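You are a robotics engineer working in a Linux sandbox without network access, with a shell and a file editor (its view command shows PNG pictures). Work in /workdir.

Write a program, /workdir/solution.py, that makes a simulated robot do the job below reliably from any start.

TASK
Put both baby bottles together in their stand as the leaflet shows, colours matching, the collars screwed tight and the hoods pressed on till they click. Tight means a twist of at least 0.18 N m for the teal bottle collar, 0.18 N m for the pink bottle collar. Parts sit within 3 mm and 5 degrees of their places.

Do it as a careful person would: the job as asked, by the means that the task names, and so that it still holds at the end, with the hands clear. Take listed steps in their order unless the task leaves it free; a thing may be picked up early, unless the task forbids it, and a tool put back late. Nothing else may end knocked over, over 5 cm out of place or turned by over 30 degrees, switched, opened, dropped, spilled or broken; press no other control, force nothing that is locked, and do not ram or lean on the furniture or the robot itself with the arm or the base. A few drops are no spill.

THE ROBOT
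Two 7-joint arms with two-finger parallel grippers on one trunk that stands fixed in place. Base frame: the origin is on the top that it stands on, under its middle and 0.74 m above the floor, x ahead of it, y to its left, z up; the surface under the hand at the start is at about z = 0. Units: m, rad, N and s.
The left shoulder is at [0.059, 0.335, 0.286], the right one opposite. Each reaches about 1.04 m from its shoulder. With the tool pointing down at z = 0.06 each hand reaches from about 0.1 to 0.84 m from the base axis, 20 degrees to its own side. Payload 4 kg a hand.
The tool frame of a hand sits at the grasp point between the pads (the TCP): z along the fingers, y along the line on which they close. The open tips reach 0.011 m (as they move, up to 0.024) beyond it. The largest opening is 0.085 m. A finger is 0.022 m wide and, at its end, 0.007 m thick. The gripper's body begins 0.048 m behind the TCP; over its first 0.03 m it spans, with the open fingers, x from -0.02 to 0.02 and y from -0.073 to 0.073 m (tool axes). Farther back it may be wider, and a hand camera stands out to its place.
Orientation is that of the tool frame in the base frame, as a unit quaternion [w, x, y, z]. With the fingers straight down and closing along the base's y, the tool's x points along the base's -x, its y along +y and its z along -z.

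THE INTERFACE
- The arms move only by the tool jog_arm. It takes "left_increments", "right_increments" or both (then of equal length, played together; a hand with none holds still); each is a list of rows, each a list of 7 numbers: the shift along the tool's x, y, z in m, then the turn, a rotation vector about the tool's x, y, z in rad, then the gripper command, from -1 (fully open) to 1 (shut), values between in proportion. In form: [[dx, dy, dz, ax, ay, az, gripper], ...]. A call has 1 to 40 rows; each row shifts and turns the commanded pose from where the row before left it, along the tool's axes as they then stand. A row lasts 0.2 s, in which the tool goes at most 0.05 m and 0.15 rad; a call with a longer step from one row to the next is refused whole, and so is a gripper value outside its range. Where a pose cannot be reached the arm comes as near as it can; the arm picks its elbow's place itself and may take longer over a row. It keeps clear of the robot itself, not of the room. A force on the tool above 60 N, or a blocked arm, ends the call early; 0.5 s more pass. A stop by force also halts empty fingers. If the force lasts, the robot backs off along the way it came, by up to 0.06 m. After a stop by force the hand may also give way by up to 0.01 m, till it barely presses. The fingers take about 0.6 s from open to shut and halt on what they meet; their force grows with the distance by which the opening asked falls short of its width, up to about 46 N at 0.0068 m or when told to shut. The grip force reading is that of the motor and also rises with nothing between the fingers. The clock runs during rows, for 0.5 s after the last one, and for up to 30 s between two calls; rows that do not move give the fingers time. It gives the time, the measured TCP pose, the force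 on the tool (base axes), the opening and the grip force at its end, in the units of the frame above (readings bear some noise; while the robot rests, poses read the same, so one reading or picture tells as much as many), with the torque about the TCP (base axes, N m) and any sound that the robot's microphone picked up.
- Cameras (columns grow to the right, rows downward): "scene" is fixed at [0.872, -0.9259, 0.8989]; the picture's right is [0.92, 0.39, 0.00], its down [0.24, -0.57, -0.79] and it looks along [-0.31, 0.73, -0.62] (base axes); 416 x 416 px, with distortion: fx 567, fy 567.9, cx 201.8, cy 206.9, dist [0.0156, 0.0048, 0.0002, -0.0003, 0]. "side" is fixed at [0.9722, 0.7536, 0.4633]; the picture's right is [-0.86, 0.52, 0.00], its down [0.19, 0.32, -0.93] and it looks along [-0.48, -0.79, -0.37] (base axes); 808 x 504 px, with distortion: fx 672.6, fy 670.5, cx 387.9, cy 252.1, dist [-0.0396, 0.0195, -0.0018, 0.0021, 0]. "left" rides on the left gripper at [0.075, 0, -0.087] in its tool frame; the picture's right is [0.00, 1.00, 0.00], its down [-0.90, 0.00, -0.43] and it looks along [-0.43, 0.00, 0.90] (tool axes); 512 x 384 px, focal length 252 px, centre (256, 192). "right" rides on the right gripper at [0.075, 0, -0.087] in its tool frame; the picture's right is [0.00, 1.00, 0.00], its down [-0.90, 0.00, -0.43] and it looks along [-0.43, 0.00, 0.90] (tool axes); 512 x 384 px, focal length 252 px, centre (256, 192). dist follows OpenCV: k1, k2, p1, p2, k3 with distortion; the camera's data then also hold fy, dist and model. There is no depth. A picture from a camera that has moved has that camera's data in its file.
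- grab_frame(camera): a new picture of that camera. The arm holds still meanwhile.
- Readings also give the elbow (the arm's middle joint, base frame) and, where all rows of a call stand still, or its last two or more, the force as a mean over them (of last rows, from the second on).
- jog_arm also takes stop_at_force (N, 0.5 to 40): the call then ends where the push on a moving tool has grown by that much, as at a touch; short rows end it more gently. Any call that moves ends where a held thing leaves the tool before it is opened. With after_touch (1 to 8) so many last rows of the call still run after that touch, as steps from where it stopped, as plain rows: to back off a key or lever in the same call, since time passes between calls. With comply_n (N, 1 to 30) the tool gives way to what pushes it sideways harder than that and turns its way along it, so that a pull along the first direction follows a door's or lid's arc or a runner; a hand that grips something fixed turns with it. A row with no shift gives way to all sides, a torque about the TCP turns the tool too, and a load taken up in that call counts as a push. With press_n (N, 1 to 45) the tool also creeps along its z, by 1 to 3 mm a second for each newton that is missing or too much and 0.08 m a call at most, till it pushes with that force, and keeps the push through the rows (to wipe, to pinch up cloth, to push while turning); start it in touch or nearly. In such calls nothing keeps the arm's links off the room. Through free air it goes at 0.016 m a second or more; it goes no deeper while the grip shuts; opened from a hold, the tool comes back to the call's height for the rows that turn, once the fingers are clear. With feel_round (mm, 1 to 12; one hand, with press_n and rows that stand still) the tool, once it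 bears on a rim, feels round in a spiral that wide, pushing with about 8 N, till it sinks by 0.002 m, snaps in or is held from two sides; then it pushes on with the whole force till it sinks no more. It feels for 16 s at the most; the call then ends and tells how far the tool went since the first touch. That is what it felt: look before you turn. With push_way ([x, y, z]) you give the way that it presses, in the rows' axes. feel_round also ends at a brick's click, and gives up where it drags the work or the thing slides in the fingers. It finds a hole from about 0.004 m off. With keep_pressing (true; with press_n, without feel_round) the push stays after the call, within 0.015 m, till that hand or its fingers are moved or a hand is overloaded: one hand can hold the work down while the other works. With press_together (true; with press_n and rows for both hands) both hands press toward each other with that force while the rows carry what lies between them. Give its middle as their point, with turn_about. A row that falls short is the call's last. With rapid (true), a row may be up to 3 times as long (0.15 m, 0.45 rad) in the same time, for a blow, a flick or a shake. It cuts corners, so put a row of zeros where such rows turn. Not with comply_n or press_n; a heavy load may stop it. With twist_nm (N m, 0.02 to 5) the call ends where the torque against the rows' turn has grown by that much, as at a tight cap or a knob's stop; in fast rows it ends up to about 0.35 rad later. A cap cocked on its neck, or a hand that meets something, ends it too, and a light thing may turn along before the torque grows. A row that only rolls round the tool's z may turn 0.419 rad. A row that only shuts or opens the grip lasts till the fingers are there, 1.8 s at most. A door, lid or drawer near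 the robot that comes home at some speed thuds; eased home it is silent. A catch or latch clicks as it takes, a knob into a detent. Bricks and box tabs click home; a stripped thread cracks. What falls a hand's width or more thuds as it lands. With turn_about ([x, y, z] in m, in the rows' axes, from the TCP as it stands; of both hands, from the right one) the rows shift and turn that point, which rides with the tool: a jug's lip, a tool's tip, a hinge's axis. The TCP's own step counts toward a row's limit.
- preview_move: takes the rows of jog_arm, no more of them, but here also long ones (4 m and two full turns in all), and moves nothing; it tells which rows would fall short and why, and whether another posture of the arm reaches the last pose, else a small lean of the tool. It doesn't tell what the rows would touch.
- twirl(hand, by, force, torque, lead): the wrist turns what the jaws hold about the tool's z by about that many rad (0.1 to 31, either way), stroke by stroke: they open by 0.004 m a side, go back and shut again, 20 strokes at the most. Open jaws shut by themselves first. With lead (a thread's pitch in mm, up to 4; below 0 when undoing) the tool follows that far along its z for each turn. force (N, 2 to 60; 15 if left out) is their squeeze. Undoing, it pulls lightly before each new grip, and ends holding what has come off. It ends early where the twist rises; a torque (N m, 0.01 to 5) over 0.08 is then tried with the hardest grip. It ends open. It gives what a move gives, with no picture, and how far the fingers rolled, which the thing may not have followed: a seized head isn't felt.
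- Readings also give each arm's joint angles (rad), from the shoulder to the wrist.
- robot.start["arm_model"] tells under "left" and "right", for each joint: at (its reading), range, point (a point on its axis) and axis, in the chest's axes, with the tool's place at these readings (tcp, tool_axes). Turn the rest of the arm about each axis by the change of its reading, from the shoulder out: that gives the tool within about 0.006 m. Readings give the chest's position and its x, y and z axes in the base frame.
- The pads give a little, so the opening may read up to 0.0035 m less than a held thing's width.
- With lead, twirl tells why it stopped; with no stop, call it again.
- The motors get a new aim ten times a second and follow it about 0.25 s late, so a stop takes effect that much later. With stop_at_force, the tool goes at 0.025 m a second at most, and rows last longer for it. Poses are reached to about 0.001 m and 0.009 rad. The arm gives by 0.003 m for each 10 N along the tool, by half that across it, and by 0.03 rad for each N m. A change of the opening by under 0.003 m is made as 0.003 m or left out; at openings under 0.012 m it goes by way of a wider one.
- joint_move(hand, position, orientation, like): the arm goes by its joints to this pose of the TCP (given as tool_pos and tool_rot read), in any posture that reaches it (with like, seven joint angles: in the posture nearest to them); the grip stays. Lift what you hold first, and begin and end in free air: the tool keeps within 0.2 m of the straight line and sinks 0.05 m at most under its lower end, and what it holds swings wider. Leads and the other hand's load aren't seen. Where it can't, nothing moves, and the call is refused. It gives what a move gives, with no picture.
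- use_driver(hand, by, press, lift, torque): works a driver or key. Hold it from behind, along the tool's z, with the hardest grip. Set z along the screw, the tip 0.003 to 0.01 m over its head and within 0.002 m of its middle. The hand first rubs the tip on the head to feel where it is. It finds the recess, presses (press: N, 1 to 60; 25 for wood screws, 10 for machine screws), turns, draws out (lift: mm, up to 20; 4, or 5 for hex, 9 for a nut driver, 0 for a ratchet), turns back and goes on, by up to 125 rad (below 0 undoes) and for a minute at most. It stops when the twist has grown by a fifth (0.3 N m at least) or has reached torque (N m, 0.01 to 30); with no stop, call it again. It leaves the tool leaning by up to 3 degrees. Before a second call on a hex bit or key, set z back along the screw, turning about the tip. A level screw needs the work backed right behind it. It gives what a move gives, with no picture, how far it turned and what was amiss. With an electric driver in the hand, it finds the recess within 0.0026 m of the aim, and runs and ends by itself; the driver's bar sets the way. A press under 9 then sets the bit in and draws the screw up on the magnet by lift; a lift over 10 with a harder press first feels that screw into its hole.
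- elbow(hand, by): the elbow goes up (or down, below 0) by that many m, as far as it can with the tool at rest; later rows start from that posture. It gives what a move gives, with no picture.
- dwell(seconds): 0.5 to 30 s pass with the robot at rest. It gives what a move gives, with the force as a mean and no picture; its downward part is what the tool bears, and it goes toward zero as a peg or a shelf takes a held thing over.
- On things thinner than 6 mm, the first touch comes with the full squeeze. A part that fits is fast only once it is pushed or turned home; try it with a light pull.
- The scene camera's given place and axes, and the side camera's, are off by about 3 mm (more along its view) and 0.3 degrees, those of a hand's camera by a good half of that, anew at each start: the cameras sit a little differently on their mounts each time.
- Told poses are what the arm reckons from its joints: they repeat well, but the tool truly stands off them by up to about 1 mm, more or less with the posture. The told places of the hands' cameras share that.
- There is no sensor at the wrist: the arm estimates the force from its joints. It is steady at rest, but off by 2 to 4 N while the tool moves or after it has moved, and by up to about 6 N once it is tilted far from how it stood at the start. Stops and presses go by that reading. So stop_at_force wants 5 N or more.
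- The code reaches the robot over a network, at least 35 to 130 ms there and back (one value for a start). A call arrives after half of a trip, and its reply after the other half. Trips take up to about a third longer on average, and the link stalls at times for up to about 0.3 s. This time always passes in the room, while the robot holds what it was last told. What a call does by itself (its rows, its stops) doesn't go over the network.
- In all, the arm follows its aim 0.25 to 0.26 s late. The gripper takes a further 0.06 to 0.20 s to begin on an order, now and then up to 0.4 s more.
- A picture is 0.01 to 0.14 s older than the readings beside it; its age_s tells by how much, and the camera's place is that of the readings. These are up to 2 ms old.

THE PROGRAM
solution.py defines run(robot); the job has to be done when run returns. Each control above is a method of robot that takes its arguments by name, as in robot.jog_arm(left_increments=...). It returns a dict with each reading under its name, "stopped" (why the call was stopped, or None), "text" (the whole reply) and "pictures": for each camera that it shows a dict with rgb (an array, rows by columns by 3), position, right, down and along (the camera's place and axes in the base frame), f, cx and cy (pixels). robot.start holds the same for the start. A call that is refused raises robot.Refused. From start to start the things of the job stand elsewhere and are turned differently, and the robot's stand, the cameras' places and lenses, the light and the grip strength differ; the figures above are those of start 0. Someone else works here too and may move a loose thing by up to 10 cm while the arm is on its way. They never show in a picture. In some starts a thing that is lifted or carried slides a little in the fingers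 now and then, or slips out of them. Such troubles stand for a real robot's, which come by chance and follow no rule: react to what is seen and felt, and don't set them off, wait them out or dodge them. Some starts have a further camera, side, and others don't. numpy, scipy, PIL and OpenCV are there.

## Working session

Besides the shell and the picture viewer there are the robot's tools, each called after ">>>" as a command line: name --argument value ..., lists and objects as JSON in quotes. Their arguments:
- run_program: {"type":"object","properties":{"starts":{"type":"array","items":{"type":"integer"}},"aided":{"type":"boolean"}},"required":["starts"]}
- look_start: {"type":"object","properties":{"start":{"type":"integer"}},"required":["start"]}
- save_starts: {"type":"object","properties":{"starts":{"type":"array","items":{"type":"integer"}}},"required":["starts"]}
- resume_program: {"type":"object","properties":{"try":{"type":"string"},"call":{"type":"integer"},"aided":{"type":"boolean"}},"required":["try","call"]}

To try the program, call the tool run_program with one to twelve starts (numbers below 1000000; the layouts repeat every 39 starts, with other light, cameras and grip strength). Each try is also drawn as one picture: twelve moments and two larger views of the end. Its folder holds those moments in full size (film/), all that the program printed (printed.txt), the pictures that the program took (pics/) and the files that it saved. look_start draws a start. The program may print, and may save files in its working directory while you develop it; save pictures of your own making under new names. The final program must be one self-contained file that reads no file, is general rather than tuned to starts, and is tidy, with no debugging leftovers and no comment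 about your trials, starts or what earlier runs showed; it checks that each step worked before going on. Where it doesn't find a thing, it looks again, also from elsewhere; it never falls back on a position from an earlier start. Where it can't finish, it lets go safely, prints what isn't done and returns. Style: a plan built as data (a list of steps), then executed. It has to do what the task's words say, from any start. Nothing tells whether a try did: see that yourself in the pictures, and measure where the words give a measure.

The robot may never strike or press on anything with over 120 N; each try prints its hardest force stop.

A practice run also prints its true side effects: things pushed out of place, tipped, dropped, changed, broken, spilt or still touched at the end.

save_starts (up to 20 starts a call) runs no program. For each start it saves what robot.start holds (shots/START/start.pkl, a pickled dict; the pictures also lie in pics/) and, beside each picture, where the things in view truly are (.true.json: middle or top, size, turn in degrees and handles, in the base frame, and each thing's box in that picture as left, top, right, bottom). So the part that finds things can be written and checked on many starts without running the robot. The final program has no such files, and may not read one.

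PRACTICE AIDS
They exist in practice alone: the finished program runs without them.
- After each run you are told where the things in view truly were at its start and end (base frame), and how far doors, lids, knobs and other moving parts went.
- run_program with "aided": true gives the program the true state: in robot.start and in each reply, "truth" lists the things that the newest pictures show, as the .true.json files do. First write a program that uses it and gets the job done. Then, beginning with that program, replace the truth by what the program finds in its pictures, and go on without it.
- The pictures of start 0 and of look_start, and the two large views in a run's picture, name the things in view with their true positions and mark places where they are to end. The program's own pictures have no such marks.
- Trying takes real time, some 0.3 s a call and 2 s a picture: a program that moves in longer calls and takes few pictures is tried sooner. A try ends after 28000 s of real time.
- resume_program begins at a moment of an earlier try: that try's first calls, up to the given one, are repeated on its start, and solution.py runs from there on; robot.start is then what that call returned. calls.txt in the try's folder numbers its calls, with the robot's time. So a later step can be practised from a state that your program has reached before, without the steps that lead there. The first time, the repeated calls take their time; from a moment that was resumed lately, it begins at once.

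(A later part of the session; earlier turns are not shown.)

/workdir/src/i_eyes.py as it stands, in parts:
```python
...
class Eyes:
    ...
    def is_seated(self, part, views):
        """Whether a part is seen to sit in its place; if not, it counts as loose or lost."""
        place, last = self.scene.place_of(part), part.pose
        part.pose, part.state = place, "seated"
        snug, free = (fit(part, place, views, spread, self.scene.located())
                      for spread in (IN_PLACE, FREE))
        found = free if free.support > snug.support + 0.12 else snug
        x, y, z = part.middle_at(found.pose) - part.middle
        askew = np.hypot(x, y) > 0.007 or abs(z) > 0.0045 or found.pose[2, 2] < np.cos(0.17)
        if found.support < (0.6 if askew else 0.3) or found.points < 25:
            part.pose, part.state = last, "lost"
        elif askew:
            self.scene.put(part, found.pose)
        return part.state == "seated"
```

```bash
cd /workdir && cat src/j_job.py
```

```text
# ---------------------------------------------------------------- the job

ATTEMPTS = 10
SCREW_GRIP_HEIGHT = 0.0365
COLLAR_CROWN = 0.047
MOST_STROKES = 7
SCREW_PRESS = 32
SCREW_STROKE = 4.4
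TIGHT_TWIST = 0.22


@dataclass(frozen=True)
class Step:
    """One thing to do to one part, and the state that the part is in once it is done."""
    action: str
    kind: str
    hue: str
    outcome: str

    def __str__(self):
        return f"{self.action.replace('_', ' ')} the {self.hue} {self.kind}"


PUTTING_IN = [("set_in", "set"), ("check", "seated")]
LEAFLET = (
    ("bottle", PUTTING_IN),
    ("vent", PUTTING_IN),
    ("nipple", PUTTING_IN),
    ("collar", PUTTING_IN + [("screw_tight", "fastened")]),
    ("hood", PUTTING_IN + [("press_on", "fastened")]),
)
PLAN = [Step(action, kind, hue, outcome)
        for kind, actions in LEAFLET for hue in HUES for action, outcome in actions]


class Worker:
    """Carries out the steps of the plan."""

    def __init__(self, robot):
        self.rig, self.scene = Rig(robot), Scene()
        self.planner = Planner(self.rig, self.scene)
        self.eyes = Eyes(self.rig, self.scene, self.planner)
        self.engage = self.planner.engage
        self.origins, self.jolted = {}, set()

    def set_in(self, part):
        if part.state != "held":
            self.empty_hands()
        if part.state == "lost":
            self.find(part)
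        if part.state == "loose":
            arm = self.pick_up(part)
            if self.scene.is_on_neck(part):
                self.let_in(arm, self.scene.place_of(part), arm.yaw, 0.015)
            else:
                arm.move(self.planner.lift(arm))
        for arm in self.rig.loaded_arms():
            for below in self.scene.stack(part.hue)[-1:]:
                if below in self.jolted and below.state == "seated":
                    self.check(below)
            if not self.planner.placement(self.engage(arm), self.scene.place_of(part)):
                arm = self.engage(self.hand_over(arm))
            self.set_down(arm, part)

    def find(self, thing):
        spot = thing.middle_at(self.scene.place_of(thing) if thing.pose is None else thing.pose)
        self.eyes.find(thing, spot)

    def check(self, part):
        arm = min(self.rig.arms, key=lambda arm: np.linalg.norm(arm.pose[:3, 3] - part.middle))
        views = self.eyes.look_round(self.engage(arm), part.middle, arm.yaw)
        self.eyes.confirm(self.scene.stand, views)
        self.jolted.discard(part)
        if not self.eyes.is_seated(part, views):
            raise Setback(f"the {part.name} doesn't sit in its place")

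    def pick_up(self, part):
        """Look closely at a loose part and grip it; returns the arm that holds it."""
        eyes, arms = self.eyes, self.rig.arms_for(part.middle)
        self.engage(arms[0])
        move = self.plan_grasp(part, arms)
        arm = self.engage(move.arm)
        arm.asked = FULL_OPENING
        views = eyes.look_round(arm, part.middle, yaw_and_lean(move.pose)[0])
        eyes.confirm(part, views)
        for _ in range(3):
            move, before = self.plan_grasp(part, [arm]), part.pose
            arm.asked = move.opening
            arm.move(move.path)
            views.append(eyes.look(arm))
            eyes.confirm(part, views)
            sway, middle = swing(before[:3, 2], part.pose[:3, 2]), part.middle_at(before)
            if np.linalg.norm(sway) < 0.1 and np.linalg.norm(part.middle - middle) < 0.005:
                break
        else:
            raise Setback(f"the {part.name} can't be made out")
        pose = frame(part.middle, turn(sway)) @ frame(-middle) @ move.pose
        self.origins.setdefault(part, part.pose)
        self.close_on(arm, part, pose, move.hold)
        return arm

    def plan_grasp(self, part, arms):
        """A way to grip a part; one that has fallen into a tight spot is pushed out of it."""
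        move = self.planner.grasp(part, arms)
        if move:
            return move
        if part.is_holstered(part.pose):
            raise Setback(f"there is no way to take the {part.name}")
        move, end = self.planner.nudge(part, arms[0])
        arm, push = move.arm, end[:3, 3] - move.pose[:3, 3]
        arm.asked = move.opening
        arm.move(move.path)
        part.pose, part.state = shifted(part.pose, push), "lost"
        if arm.feel_towards(move.pose) < 0.004:
            arm.feel_towards(end)
        clear = shifted(arm.pose, UP * 0.004 - unit(push) * 0.006)
        arm.move(through([arm.pose, clear, shifted(clear, UP * LIFT)]))
        raise Setback(f"the {part.name} had to be pushed into the open")

    def close_on(self, arm, part, pose, hold):
        """Bring the open fingers round a part, and grip it."""
        arm.move(glide(arm.pose, backed(pose, STANDOFF)))
        if arm.feel_towards(pose, stride=0.005) > 0.003:
            tips = [(0, side * (arm.width / 2 + 0.005), reach(arm.width)) for side in (1, -1)]
            self.scene.bumps += [(x, y, 0.008, z) for x, y, z in carry(arm.pose, tips)]
            raise Setback(f"the fingers met something beside the {part.name}")
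        if not arm.grip(part, hold.girth, force=6.5 if part.state == "held" else 2.0):
            raise Setback(f"the fingers met no {part.name}")
        miss = inverse(arm.pose) @ pose
        miss[1, 3] = 0
        arm.take(part, miss @ inverse(hold.pose))

    def hand_over(self, giver):
        """Pass a part to the other hand, which takes it from above."""
        part, taker, planner = giver.load, self.rig.other(giver), self.planner
        for pose, hold in planner.handovers(giver, part, Hold(inverse(giver.seat), giver.girth, 0)):
            path = planner.route(giver, pose, glide(pose, backed(pose, PARTING)))
            if path and planner.approach(taker, pose @ giver.seat @ hold.pose):
                break
        else:
            raise Setback(f"there is no way to hand the {part.name} over")
        giver.move(path)
        seat = giver.seat
        self.eyes.inspect_load(giver, part.middle)
        if giver.seat is not seat:
            raise Setback(f"the {part.name} has slid in the fingers")
        path = planner.approach(taker, part.pose @ hold.pose)
        if not path:
            raise Setback(f"the {taker.side} arm has no way to the {part.name}")
        taker.asked = hold.girth + PLAY
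        taker.move(path)
        self.close_on(taker, part, part.pose @ hold.pose, hold)
        giver.load = None
        self.draw_back(giver, PARTING)
        return taker

    def set_down(self, arm, part):
        scene, eyes, seat = self.scene, self.eyes, SEATS[part.kind]
        place = scene.place_of(part)
        top = place[:3, 3] + UP * (seat.clear - seat.home - 0.015)
        arm.move(self.planner.threshold(arm, self.way_to(arm, place).pose, top))
        offset = eyes.sight_stack(part.hue, eyes.inspect_load(arm, top))
        place = shifted(scene.place_of(part), offset)
        self.let_in(arm, place, self.bring_over(self.engage(arm), place), seat.clear - seat.home)

    def let_in(self, arm, place, yaw, height):
        """Lower a held part into its place from some height, and let go once it is down."""
        part, seat = arm.load, SEATS[arm.load.kind]
        hover = self.lower_onto(arm, place, yaw, height)
        if seat.release < part.pose[2, 3] < seat.clear - 0.004:
            arm.feel_round()
        if part.pose[2, 3] > seat.release:
            arm.move(glide(arm.pose, hover))
            raise Setback(f"the {part.name} doesn't go in")
        arm.unload("set").pose = self.scene.place_of(part)
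        self.draw_back(arm, STANDOFF)

    def empty_hands(self):
        """Stand any held part near where it first was, or else lay it back as it was taken."""
        for arm in self.rig.loaded_arms():
            part, place = arm.load, self.scene.free_place(arm.load, self.origins[arm.load])
            if self.planner.placement(self.engage(arm), place):
                self.lower_onto(arm, place, self.bring_over(arm, place), 0.03)
            else:
                above = [shifted(arm.taken_at, UP * rise) for rise in (0.04, 0.06, 0.09)]
                arm.move(self.planner.reach_any(arm, above, f"lay the {part.name} down"))
                arm.feel_towards(arm.taken_at, stride=0.003)
            self.scene.put(arm.unload("loose"), part.pose)
            self.draw_back(arm, STANDOFF)

    def way_to(self, arm, place):
        move = self.planner.placement(arm, place)
        if not move:
            raise Setback(f"there is no way to set the {arm.load.name} down")
        return move

    def bring_over(self, arm, place):
        """Bring a held part to where it hangs clear over a place; returns the tool's yaw."""
        move = self.way_to(arm, place)
        arm.move(move.path)
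        return yaw_and_lean(move.pose)[0]

    @staticmethod
    def lower_onto(arm, place, yaw, height):
        """Lower a held part onto a place till it touches; returns the tool's pose above it."""
        pose = upright_tool(arm.seat, place[:3, 3], yaw)
        hover = shifted(pose, UP * height)
        arm.move(glide(arm.pose, hover, stride=0.015))
        arm.feel_towards(shifted(pose, -UP * 0.003), stride=0.003)
        return hover

    @staticmethod
    def draw_back(arm, distance):
        arm.open_to(arm.girth + PLAY)
        arm.move(glide(arm.pose, backed(arm.pose, distance), stride=0.02))

    def stack_top(self, part):
        """The arm that is to work on a seated part, and the point on its axis at its foot."""
        self.empty_hands()
        arm = self.engage(self.rig.arms_for(part.middle)[0])
        views = self.eyes.look_round(arm, part.middle, easy_yaw(arm, part.middle))
        offset = self.eyes.sight_stack(part.hue, views)
        return arm, self.scene.place_of(part)[:3, 3] + offset

    def hover_over(self, arm, point, height):
        """Bring the upright tool over a point; returns its pose at that point."""
        goals = [tool_pose(point + UP * height, arm.yaw + yaw) for yaw in (0, 1, -1, 2, -2, np.pi)]
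        arm.move(self.planner.reach_any(arm, goals, "reach over the stand"))
        return tool_pose(point, arm.yaw)

    def screw_tight(self, collar):
        """Turn the collar while pressing on it, so that the bottle stays put till it is tight."""
        arm, foot = self.stack_top(collar)
        arm.asked, press = GRIPS["collar"].width + PLAY, SCREW_PRESS
        spot = self.hover_over(arm, foot + UP * (SCREW_GRIP_HEIGHT + 0.001), 0.06)[:3, 3]
        for _ in range(MOST_STROKES):
            way = np.sign(arm.chain.forward(arm.joints)[2][6] @ arm.pose[:3, 2])
            arm.move(rolled(arm.pose, -way * arm.joints[6] - SCREW_STROKE / 2, 0.17))
            self.grip_crown(arm, tool_pose(spot, arm.yaw))
            spot[2], sunk, twist = self.stroke(arm, press)
            arm.move(glide(arm.pose, tool_pose(spot + UP * 0.025, arm.yaw)))
            if sunk < 0.0006 and spot[2] < TIGHT_COLLAR + SCREW_GRIP_HEIGHT + 0.003:
                if twist > TIGHT_TWIST:
                    collar.state = "fastened"
                    collar.pose = self.scene.place_of(collar)
                    break
                press = min(press + 5, 42)
        arm.move(glide(arm.pose, backed(arm.pose, 0.045)))
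        if collar.state != "fastened":
            raise Setback(f"the {collar.name} doesn't come tight")

    @staticmethod
    def grip_crown(arm, pose):
        """Grip the narrow top of a collar, with the fingertips just over its shoulder."""
        for _ in range(5):
            arm.move(glide(arm.pose, backed(pose, 0.01)))
            arm.feel_towards(pose)
            arm.open_to(COLLAR_CROWN - 0.009)
            gripping = arm.is_gripping()
            if gripping and abs(arm.width - COLLAR_CROWN) < 0.004:
                return
            too_low = arm.width > COLLAR_CROWN
            arm.open_to(GRIPS["collar"].width + PLAY)
            pose = backed(pose, 0.002 if too_low else -0.003)
        raise Setback("the fingers missed the collar")

    @staticmethod
    def stroke(arm, press):
        """One turn of the wrist; returns the height reached, its late descent, and the twist."""
        twists, heights = [], []
        for _ in range(4):
            arm.press(rolled(arm.pose, SCREW_STROKE / 4, 0.11), press)
            twists.append(arm.reading("wrist_torque")[2])
            heights.append(arm.pose[2, 3])
        arm.ease_off()
        arm.open_to(GRIPS["collar"].width + PLAY)
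        twist = np.mean(twists[1:]) - arm.reading("wrist_torque")[2]
        return heights[-1] + 0.001, heights[0] - heights[-1], twist

    def press_on(self, hood):
        """Press the hood's crown with shut fingertips till it clicks."""
        arm, foot = self.stack_top(hood)
        arm.asked = 0.0
        pose = self.hover_over(arm, foot + UP * (hood.height + reach(0.0)), 0.03)
        arm.feel_towards(backed(pose, -0.005), stride=0.003)
        for force in (20, 30, 38, 45):
            arm.press([arm.pose] * 8, force)
            if "snap" in self.rig.reply["text"]:
                hood.state = "fastened"
                break
        arm.ease_off()
        arm.move(glide(arm.pose, backed(pose, 0.03)))
        arm.asked = FULL_OPENING
        if hood.state != "fastened":
            hood.state = "set"
            raise Setback(f"the {hood.name} didn't click")

    def recover(self):
        """After a setback, doubt what sits loosely near a hand, and draw low hands back up."""
        for part, arm in product(self.scene.located(), self.rig.arms):
            if part.state == "seated" and np.linalg.norm(arm.pose[:3, 3] - part.middle) < 0.15:
                self.jolted.add(part)
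        for arm in self.rig.arms:
            with suppress(Setback):
                arm.play([arm.pose])
            if not arm.load:
                arm.open_to(max(arm.width + 0.01, 0.06))
            if arm.pose[2, 3] < 0.22:
                clear = backed(arm.pose, 0.0 if arm.load else 0.04)
                above = shifted(clear, UP * 0.06)
                arm.play(glide(arm.pose, clear, stride=0.02) + glide(clear, above))

    def attempt(self, action, *arguments):
        """Try something, and recover if it fails; returns whether it worked."""
        try:
            action(*arguments)
            return True
        except Setback as setback:
            print(f"setback: {setback}")
            with suppress(Setback):
                self.recover()
            return False

    def insist(self, action, *arguments):
        return any(self.attempt(action, *arguments) for _ in range(3))

    def take(self, step, afresh):
        """Take one step; afresh, a part that is still held is first put down to be taken anew."""
        if afresh:
            self.attempt(self.empty_hands)
        if self.scene.stand.state == "lost":
            self.find(self.scene.stand)
        getattr(self, step.action)(self.scene.parts[step.kind, step.hue])

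    def open_steps(self, plan):
        return [step for step in plan
                if not self.scene.parts[step.kind, step.hue].has_reached(step.outcome)]

    def carry_out(self, plan):
        """Always take the first open step; give a bottle up when a step of it keeps failing."""
        failures = Counter()
        while steps := self.open_steps(plan):
            step = steps[0]
            failures[step] += not self.attempt(self.take, step, failures[step] % 3 == 2)
            if failures[step] == ATTEMPTS:
                plan = [other for other in plan if other.hue != step.hue]

    def finish(self):
        """Put down whatever is still held, and take both hands out of the way."""
        self.insist(self.empty_hands)
        for arm in self.rig.arms:
            self.insist(self.planner.stand_back, arm)


def run(robot):
    worker = Worker(robot)
    if worker.insist(worker.eyes.survey):
        worker.carry_out(PLAN)
    worker.finish()
    undone = [str(step) for step in worker.open_steps(PLAN)]
    print("not done: " + "; ".join(undone) if undone else "done: both bottles are put together")
```

```bash
cd /workdir && cp -r src src_ctx7 && sed -i 's/abs(z) > 0.0045 or/abs(z) > 0.0065 or/' src/i_eyes.py && grep -n "abs(z)" src/i_eyes.py && awk 'length>100{print FILENAME": "FNR}' src/*.py; cat build.py; python3 build.py && wc -l solution.py && python3 -m pyflakes solution.py; cat src/a_geometry.py src/b_gripper.py src/c_things.py
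```

```text
238:        askew = np.hypot(x, y) > 0.007 or abs(z) > 0.0065 or found.pose[2, 2] < np.cos(0.17)
import sys,glob
src='\n\n'.join(open(f).read() for f in sorted(glob.glob('/workdir/src/*.py')))
for extra in sys.argv[1:]: src+='\n\n'+open(f'/workdir/dev/{extra}.py').read()
open('/workdir/solution.py','w').write(src); compile(src,'solution.py','exec'); print(len(src.splitlines()),'lines')
2203 lines
2203 solution.py
"""Assemble two baby bottles in their stand: bottles, vents, nipples, collars, hoods.

Every part is a body of revolution. The hand cameras find it by its colour and fit its
outline, a small planner picks a grasp that is clear of everything else, and each step
of the plan is checked by sight, feel or sound before the next one begins.
"""
import heapq
from collections import Counter
from contextlib import suppress
from dataclasses import dataclass, field, replace
from functools import lru_cache
from itertools import islice, product

import cv2
import numpy as np
from scipy.spatial import cKDTree
from scipy.spatial.distance import cdist
from scipy.spatial.transform import Rotation

UP = np.array([0.0, 0.0, 1.0])
MM = 0.001


# ---------------------------------------------------------------- geometry

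def unit(v):
    v = np.asarray(v, float)
    return v / max(np.linalg.norm(v), 1e-12)


def turn(vector):
    """The rotation matrix of a rotation vector."""
    return cv2.Rodrigues(np.asarray(vector, float))[0]


def turn_vector(matrix):
    return Rotation.from_matrix(matrix).as_rotvec()


def angle_between(a, b):
    return float(np.arccos(np.clip(unit(a) @ unit(b), -1, 1)))


def swing(a, b):
    """The rotation vector of the shortest turn from direction a to direction b."""
    axis = np.cross(a, b)
    if np.linalg.norm(axis) < 1e-9:
        axis = np.cross(a, np.roll(np.abs(a), 1) + [0.1, 0.0, 0.0])
    return unit(axis) * angle_between(a, b)


def frame(position=(0, 0, 0), rotation=np.eye(3)):
    pose = np.eye(4)
    pose[:3, :3], pose[:3, 3] = rotation, position
    return pose


def inverse(pose):
    return frame(-pose[:3, :3].T @ pose[:3, 3], pose[:3, :3].T)


def carry(pose, points):
    """Points given in a frame, expressed in that frame's parent."""
    return np.asarray(points) @ pose[:3, :3].T + pose[:3, 3]


def shifted(pose, shift):
    return frame(pose[:3, 3] + shift, pose[:3, :3])


def backed(pose, distance):
    """A tool pose drawn back along its own fingers."""
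    return shifted(pose, -distance * pose[:3, 2])


def standing(foot, axis=UP):
    """The pose of a body of revolution with its foot and axis as given."""
    return frame(foot, turn(swing(UP, unit(axis))))


def tool_pose(position, yaw, lean=(0, 0, 0)):
    """Fingers down, turned by yaw about the vertical, then leant by a rotation vector."""
    return frame(position, turn(lean) @ turn(UP * yaw) @ np.diag([-1.0, 1.0, -1.0]))


def yaw_and_lean(pose):
    lean = swing(-UP, pose[:3, 2])
    side = turn(-lean) @ pose[:3, 1]
    return float(np.arctan2(-side[0], side[1])), lean


def wrapped(angle):
    return (angle + np.pi) % (2 * np.pi) - np.pi
# ---------------------------------------------------------------- the gripper

FULL_OPENING = 0.085


def reach(width):
    """How far the fingertips stand beyond the TCP at this opening."""
    return np.sqrt(0.0575 ** 2 - (width / 2 - 0.0057) ** 2) - 0.033


def slab(near, far):
    """The corners of a solid between two rectangles, each (x0, x1, y0, y1, z) in mm."""
    return np.array([[(x, y, end[4]) for y in end[2:4] for x in end[:2]]
                     for end in (near, far)]).reshape(8, 3) * MM


def finger_slabs(width):
    """Pads, finger links and palm in the tool's frame."""
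    pad, tip = width / 2 / MM, reach(width) / MM
    heel = (-14, 14, pad + 1, pad + 33, tip - 45)
    one = [slab((-11, 11, pad, pad + 9, tip), (-11, 11, pad, pad + 17, tip - 36)),
           slab((-13, 13, pad + 1, pad + 15, tip - 34), heel),
           slab((-19, 19, pad + 1, pad + 33, tip - 42), (-19, 19, 8, 74, -85))]
    palm = slab((-20, 20, -30, 30, -48), (-37, 37, -42, 42, -78))
    return one + [corners * [1, -1, 1] for corners in one] + [palm]


def wrist_slabs():
    """The gripper's base, the camera and the wrist in the tool's frame."""
    return [slab((-55, 38, -42, 42, -83), (-45, 38, -42, 42, -145)),
            slab((68, 97, -45, 45, -84), (35, 97, -50, 50, -130)),
            slab((-45, 80, -50, 50, -142), (-45, 80, -50, 50, -165)),
            slab((-42, 42, -42, 42, -190), (-45, 45, -45, 45, -310))]


def lattice(corners, spacing):
    """Points that fill a slab."""
    cube = corners.reshape(2, 2, 2, 3)
    for axis in range(3):
        length = np.linalg.norm(np.diff(cube, axis=axis), axis=-1).max()
        weights = np.linspace([1, 0], [0, 1], 2 + int(length / spacing))
        cube = np.moveaxis(np.tensordot(weights, cube, (1, axis)), 0, axis)
    return cube.reshape(-1, 3)


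@lru_cache(maxsize=64)
def hand_balls(width):
    """Balls (x, y, z, radius) that cover the hand, more amply the farther from its tips."""
    points = np.vstack([lattice(corners, 0.012) for corners in finger_slabs(width)]
                       + [lattice(corners, 0.03) for corners in wrist_slabs()])
    return np.c_[points, np.minimum(0.002 + 0.08 * (reach(width) - points[:, 2]), 0.012)]
# ---------------------------------------------------------------- the things

@dataclass(frozen=True)
class Colour:
    """Ranges of tint (pink +, teal -, bare wood 0), of coolness and of brightness."""
    tint: tuple
    cool: tuple
    least_light: float
    leeway: tuple
    woodlike: bool = False


COLOURS = {
    "pink": Colour((0.115, 0.30), (0.01, 0.07), 0.3, (0.035, 0.06)),
    "teal": Colour((-0.50, -0.21), (-0.02, 0.05), 0.2, (0.07, 0.06)),
    "pink trim": Colour((0.09, 0.30), (-0.04, 0.07), 0.4, (0.04, 0.06)),
    "teal trim": Colour((-0.50, -0.10), (-0.08, 0.04), 0.3, (0.05, 0.06)),
    "pale pink": Colour((0.055, 0.07), (0.02, 0.05), 0.7, (0.025, 0.05)),
    "pale teal": Colour((-0.12, -0.10), (0.0, 0.03), 0.7, (0.04, 0.05)),
    "blue": Colour((-0.25, -0.05), (0.18, 0.50), 0.2, (0.08, 0.09)),
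    "honey": Colour((-0.05, -0.02), (-0.27, -0.06), 0.4, (0.009, 0.035), woodlike=True),
    "clear": Colour((-0.035, -0.015), (-0.01, 0.03), 0.7, (0.02, 0.035)),
    "paper": Colour((-0.025, -0.005), (-0.02, 0.03), 0.5, (0.02, 0.035)),
    "wood": Colour((-0.012, 0.06), (-0.30, -0.07), 0.3, (0.015, 0.025)),
}

SPOKES = np.array([(np.cos(a), np.sin(a), 0.0) for a in np.arange(36) * np.pi / 18])


def circle(radius, height):
    return (SPOKES * radius + UP * height) * MM


@dataclass
class Border:
    """A line on a thing's surface where a colour ends, or where a dark hollow begins."""
    points: np.ndarray
    outward: np.ndarray
    facing: np.ndarray
    colour: str
    hollow: bool = False


def band(radius, low, high, colour):
    return [Border(circle(radius, height), way * UP + 0 * SPOKES, SPOKES, colour)
            for height, way in ((low, -1), (high, 1))]


def ring(offset, inner, outer, height, colour):
    return [Border(circle(radius, height) + [offset, 0, 0], way * SPOKES, UP + 0 * SPOKES, colour)
            for radius, way in ((inner, -1), (outer, 1))]


def mouth(radius, height, way, colour):
    return Border(circle(radius, height), -SPOKES, way * UP + 0 * SPOKES, colour, hollow=True)


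def sheet(corners, colour):
    """The four borders of a flat sheet whose corners run anticlockwise."""
    facing = unit(np.cross(corners[1] - corners[0], corners[2] - corners[1]))
    ones = np.ones((24, 1))
    return [Border(np.linspace(a, b, 26)[1:-1], ones * unit(np.cross(b - a, facing)),
                   ones * facing, colour) for a, b in zip(corners, np.roll(corners, -1, 0))]


# Each part is a stack of convex solids, given by (radius, height) pairs in mm.
PROFILES = {
    "bottle": [[(22.5, 0), (26, 5), (26, 79), (21, 88)], [(21, 88), (21, 98)]],
    "vent": [[(4.3, 0), (4.3, 60)], [(13, 60), (17, 66.5)], [(20.5, 66), (20.5, 68)],
             [(8.3, 68), (8.3, 81)]],
    "nipple": [[(20.5, 0), (20.5, 3)], [(15.5, 3), (15.5, 12), (14, 18.5), (10.5, 23.5), (6, 27)],
               [(5, 27), (6.2, 37), (5.3, 40), (3.7, 42)]],
    "collar": [[(26.2, 0), (27.3, 3), (27.3, 15)], [(23.5, 15), (23.5, 21)]],
    "hood": [[(27.5, 0), (26.3, 34), (24.5, 41), (20.5, 46.5), (12, 49.5), (3, 50)]],
}
BULK_HEIGHTS = {"bottle": 0.046, "vent": 0.065, "nipple": 0.013, "collar": 0.01, "hood": 0.024}
HUES = ("pink", "teal")
SOFT_KINDS = ("vent", "nipple", "hood")
HOLE_OFFSET = {"pink": 0.055, "teal": -0.055}
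STAND_SIZE, STAND_CORNER = np.array([0.2, 0.088, 0.03]), 0.015
BOARD_TOP, HOLDER_TOP, VENT_IN_HOLDER = 0.009, 0.082, 0.022
LEAFLET_FACE = np.array([(0.0965, -0.21, 0.005), (0.0965, 0.21, 0.005),
                         (-0.0535, 0.21, 0.265), (-0.0535, -0.21, 0.265)])


STATES = ("lost", "loose", "held", "set", "seated", "fastened")


@dataclass(eq=False)
class Thing:
    """Something that is looked for; a part's pose has its origin at the foot, z up its axis.

    Its state is one of STATES; a part that is set has yet to be seen to be seated.
    """
    kind: str
    hue: str = ""
    colour: str = ""
    borders: list = field(default_factory=list)
    pose: np.ndarray = None
    state: str = "lost"

    def __post_init__(self):
        self.name = f"{self.hue} {self.kind}".strip()
        self.profile = [np.array(solid) * MM for solid in PROFILES.get(self.kind, [])]
        self.height = max((solid[-1, 1] for solid in self.profile), default=0.0)
        self.radius = max((solid[:, 0].max() for solid in self.profile), default=0.0)
        self.squash(1.0)

    def squash(self, factor):
        """Narrow it along its own y, as the pads do to a soft part."""
        self.solids = [np.vstack([circle(r, z) for r, z in solid]) * [1, factor, 1]
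                       for solid in PROFILES.get(self.kind, [])]

    def middle_at(self, pose):
        return carry(pose, UP * self.height / 2)

    def bulk_at(self, pose):
        return carry(pose, UP * BULK_HEIGHTS.get(self.kind, 0.0))

    def is_mistaken_for(self, other, pose):
        """Whether a pose puts it just where another thing of its kind is known to be."""
        apart = np.linalg.norm(self.bulk_at(pose) - other.bulk_at(other.pose))
        return other is not self and other.kind == self.kind and apart < max(self.radius, 0.02)

    @property
    def middle(self):
        return self.middle_at(self.pose)

    def has_reached(self, state):
        return STATES.index(self.state) >= STATES.index(state)

    def lowest_at(self, pose):
        return carry(pose, np.vstack(self.solids))[:, 2].min()

    def is_holstered(self, pose):
        """Whether this is a vent that stands, which it only does with its tube in something."""
        return self.kind == "vent" and self.state != "held" and pose[2, 2] > 0.9

    def shown(self, pose, points):
        """Which of its points aren't sunk in a holder, a bottle or the stand."""
        if self.is_holstered(pose):
            return (points - pose[:3, 3]) @ pose[:3, 2] > 0.0655
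        return points[:, 2] > (STAND_SIZE[2] if self.has_reached("set") else -1)

    def gap(self, points):
        """Roughly how far points are from it; below zero inside."""
        x, y, z = np.moveaxis(carry(inverse(self.pose), points), -1, 0)
        if self.kind == "stand":
            length, width, _ = STAND_SIZE / 2 - STAND_CORNER
            sideways = box_gap(np.abs(x) - length, np.abs(y) - width) - STAND_CORNER
            return box_gap(sideways, z - STAND_SIZE[2])
        if self.kind == "leaflet":
            (front, side, low), (back, _, top) = LEAFLET_FACE[1:3]
            normal = unit([top - low, front - back])
            face = (x - front) * normal[0] + (z - low) * normal[1]
            return box_gap(np.maximum.reduce([face, z - top, -front - x]), np.abs(y) - side)
        radius = np.hypot(x, y)
        return np.min([box_gap(radius - np.interp(z, solid[:, 1], solid[:, 0]),
                               np.maximum(solid[0, 1] - z, z - solid[-1, 1]))
                       for solid in self.profile], axis=0)


def box_gap(*excesses):
    outside = np.sqrt(sum(np.maximum(excess, 0) ** 2 for excess in excesses))
    return outside + np.minimum(np.maximum.reduce(excesses), 0)


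def make_stand():
    rings = [ring(HOLE_OFFSET[hue], 27.5, 33, 30, f"{hue} trim") for hue in HUES]
    return Thing("stand", borders=rings[0] + rings[1])


def make_leaflet():
    return Thing("leaflet", borders=sheet(LEAFLET_FACE, "paper"))


def make_part(kind, hue):
    colour = {"bottle": "clear", "vent": "blue", "nipple": "honey", "collar": hue,
              "hood": f"pale {hue}"}[kind]
    borders = {"bottle": band(26, 64.5, 76.5, f"{hue} trim"),
               "collar": [mouth(15.4, 21, 1, colour), mouth(21.4, 0, -1, colour)],
               "hood": [mouth(24, 0, -1, colour)]}.get(kind, [])
    return Thing(kind, hue, colour, borders)


@dataclass(frozen=True)
class Grip:
    """How a part is held from above: its width there, and heights for the fingertips.

    Squeezes are tried in turn till it is held. Waists are (height, width) pairs where it
    can be taken from any side, to be handed over.
    """
    width: float
    tips: tuple
    squeezes: tuple
    waists: tuple


@dataclass(frozen=True)
class Seat:
    """Heights of a part's foot: in place, clear over its stack, and highest to let it go."""
    home: float
    clear: float
    release: float


GRIPS = {
    "bottle": Grip(0.052, (0.052, 0.062, 0.040), (0.02,),
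                   ((0.028, 0.052), (0.012, 0.052), (0.045, 0.052), (0.065, 0.052))),
    "vent": Grip(0.018, (0.070,), (0.0055, 0.009), ((0.061, 0.041), (0.04, 0.0086))),
    "nipple": Grip(0.032, (0.005,), (0.0065, 0.011, 0.015), ((0.002, 0.041),)),
    "collar": Grip(0.055, (0.004, 0.007), (0.02,), ((0.007, 0.055),)),
    "hood": Grip(0.054, (0.017, 0.010), (0.008, 0.014), ((0.012, 0.054), (0.026, 0.053))),
}
SEATS = {
    "bottle": Seat(0.007, 0.045, 0.012),
    "vent": Seat(0.039, 0.120, 0.047),
    "nipple": Seat(0.107, 0.135, 0.119),
    "collar": Seat(0.100, 0.162, 0.1065),
    "hood": Seat(0.109, 0.162, 0.117),
}
TIGHT_COLLAR = 0.094
python3.13: No module named pyflakes
```

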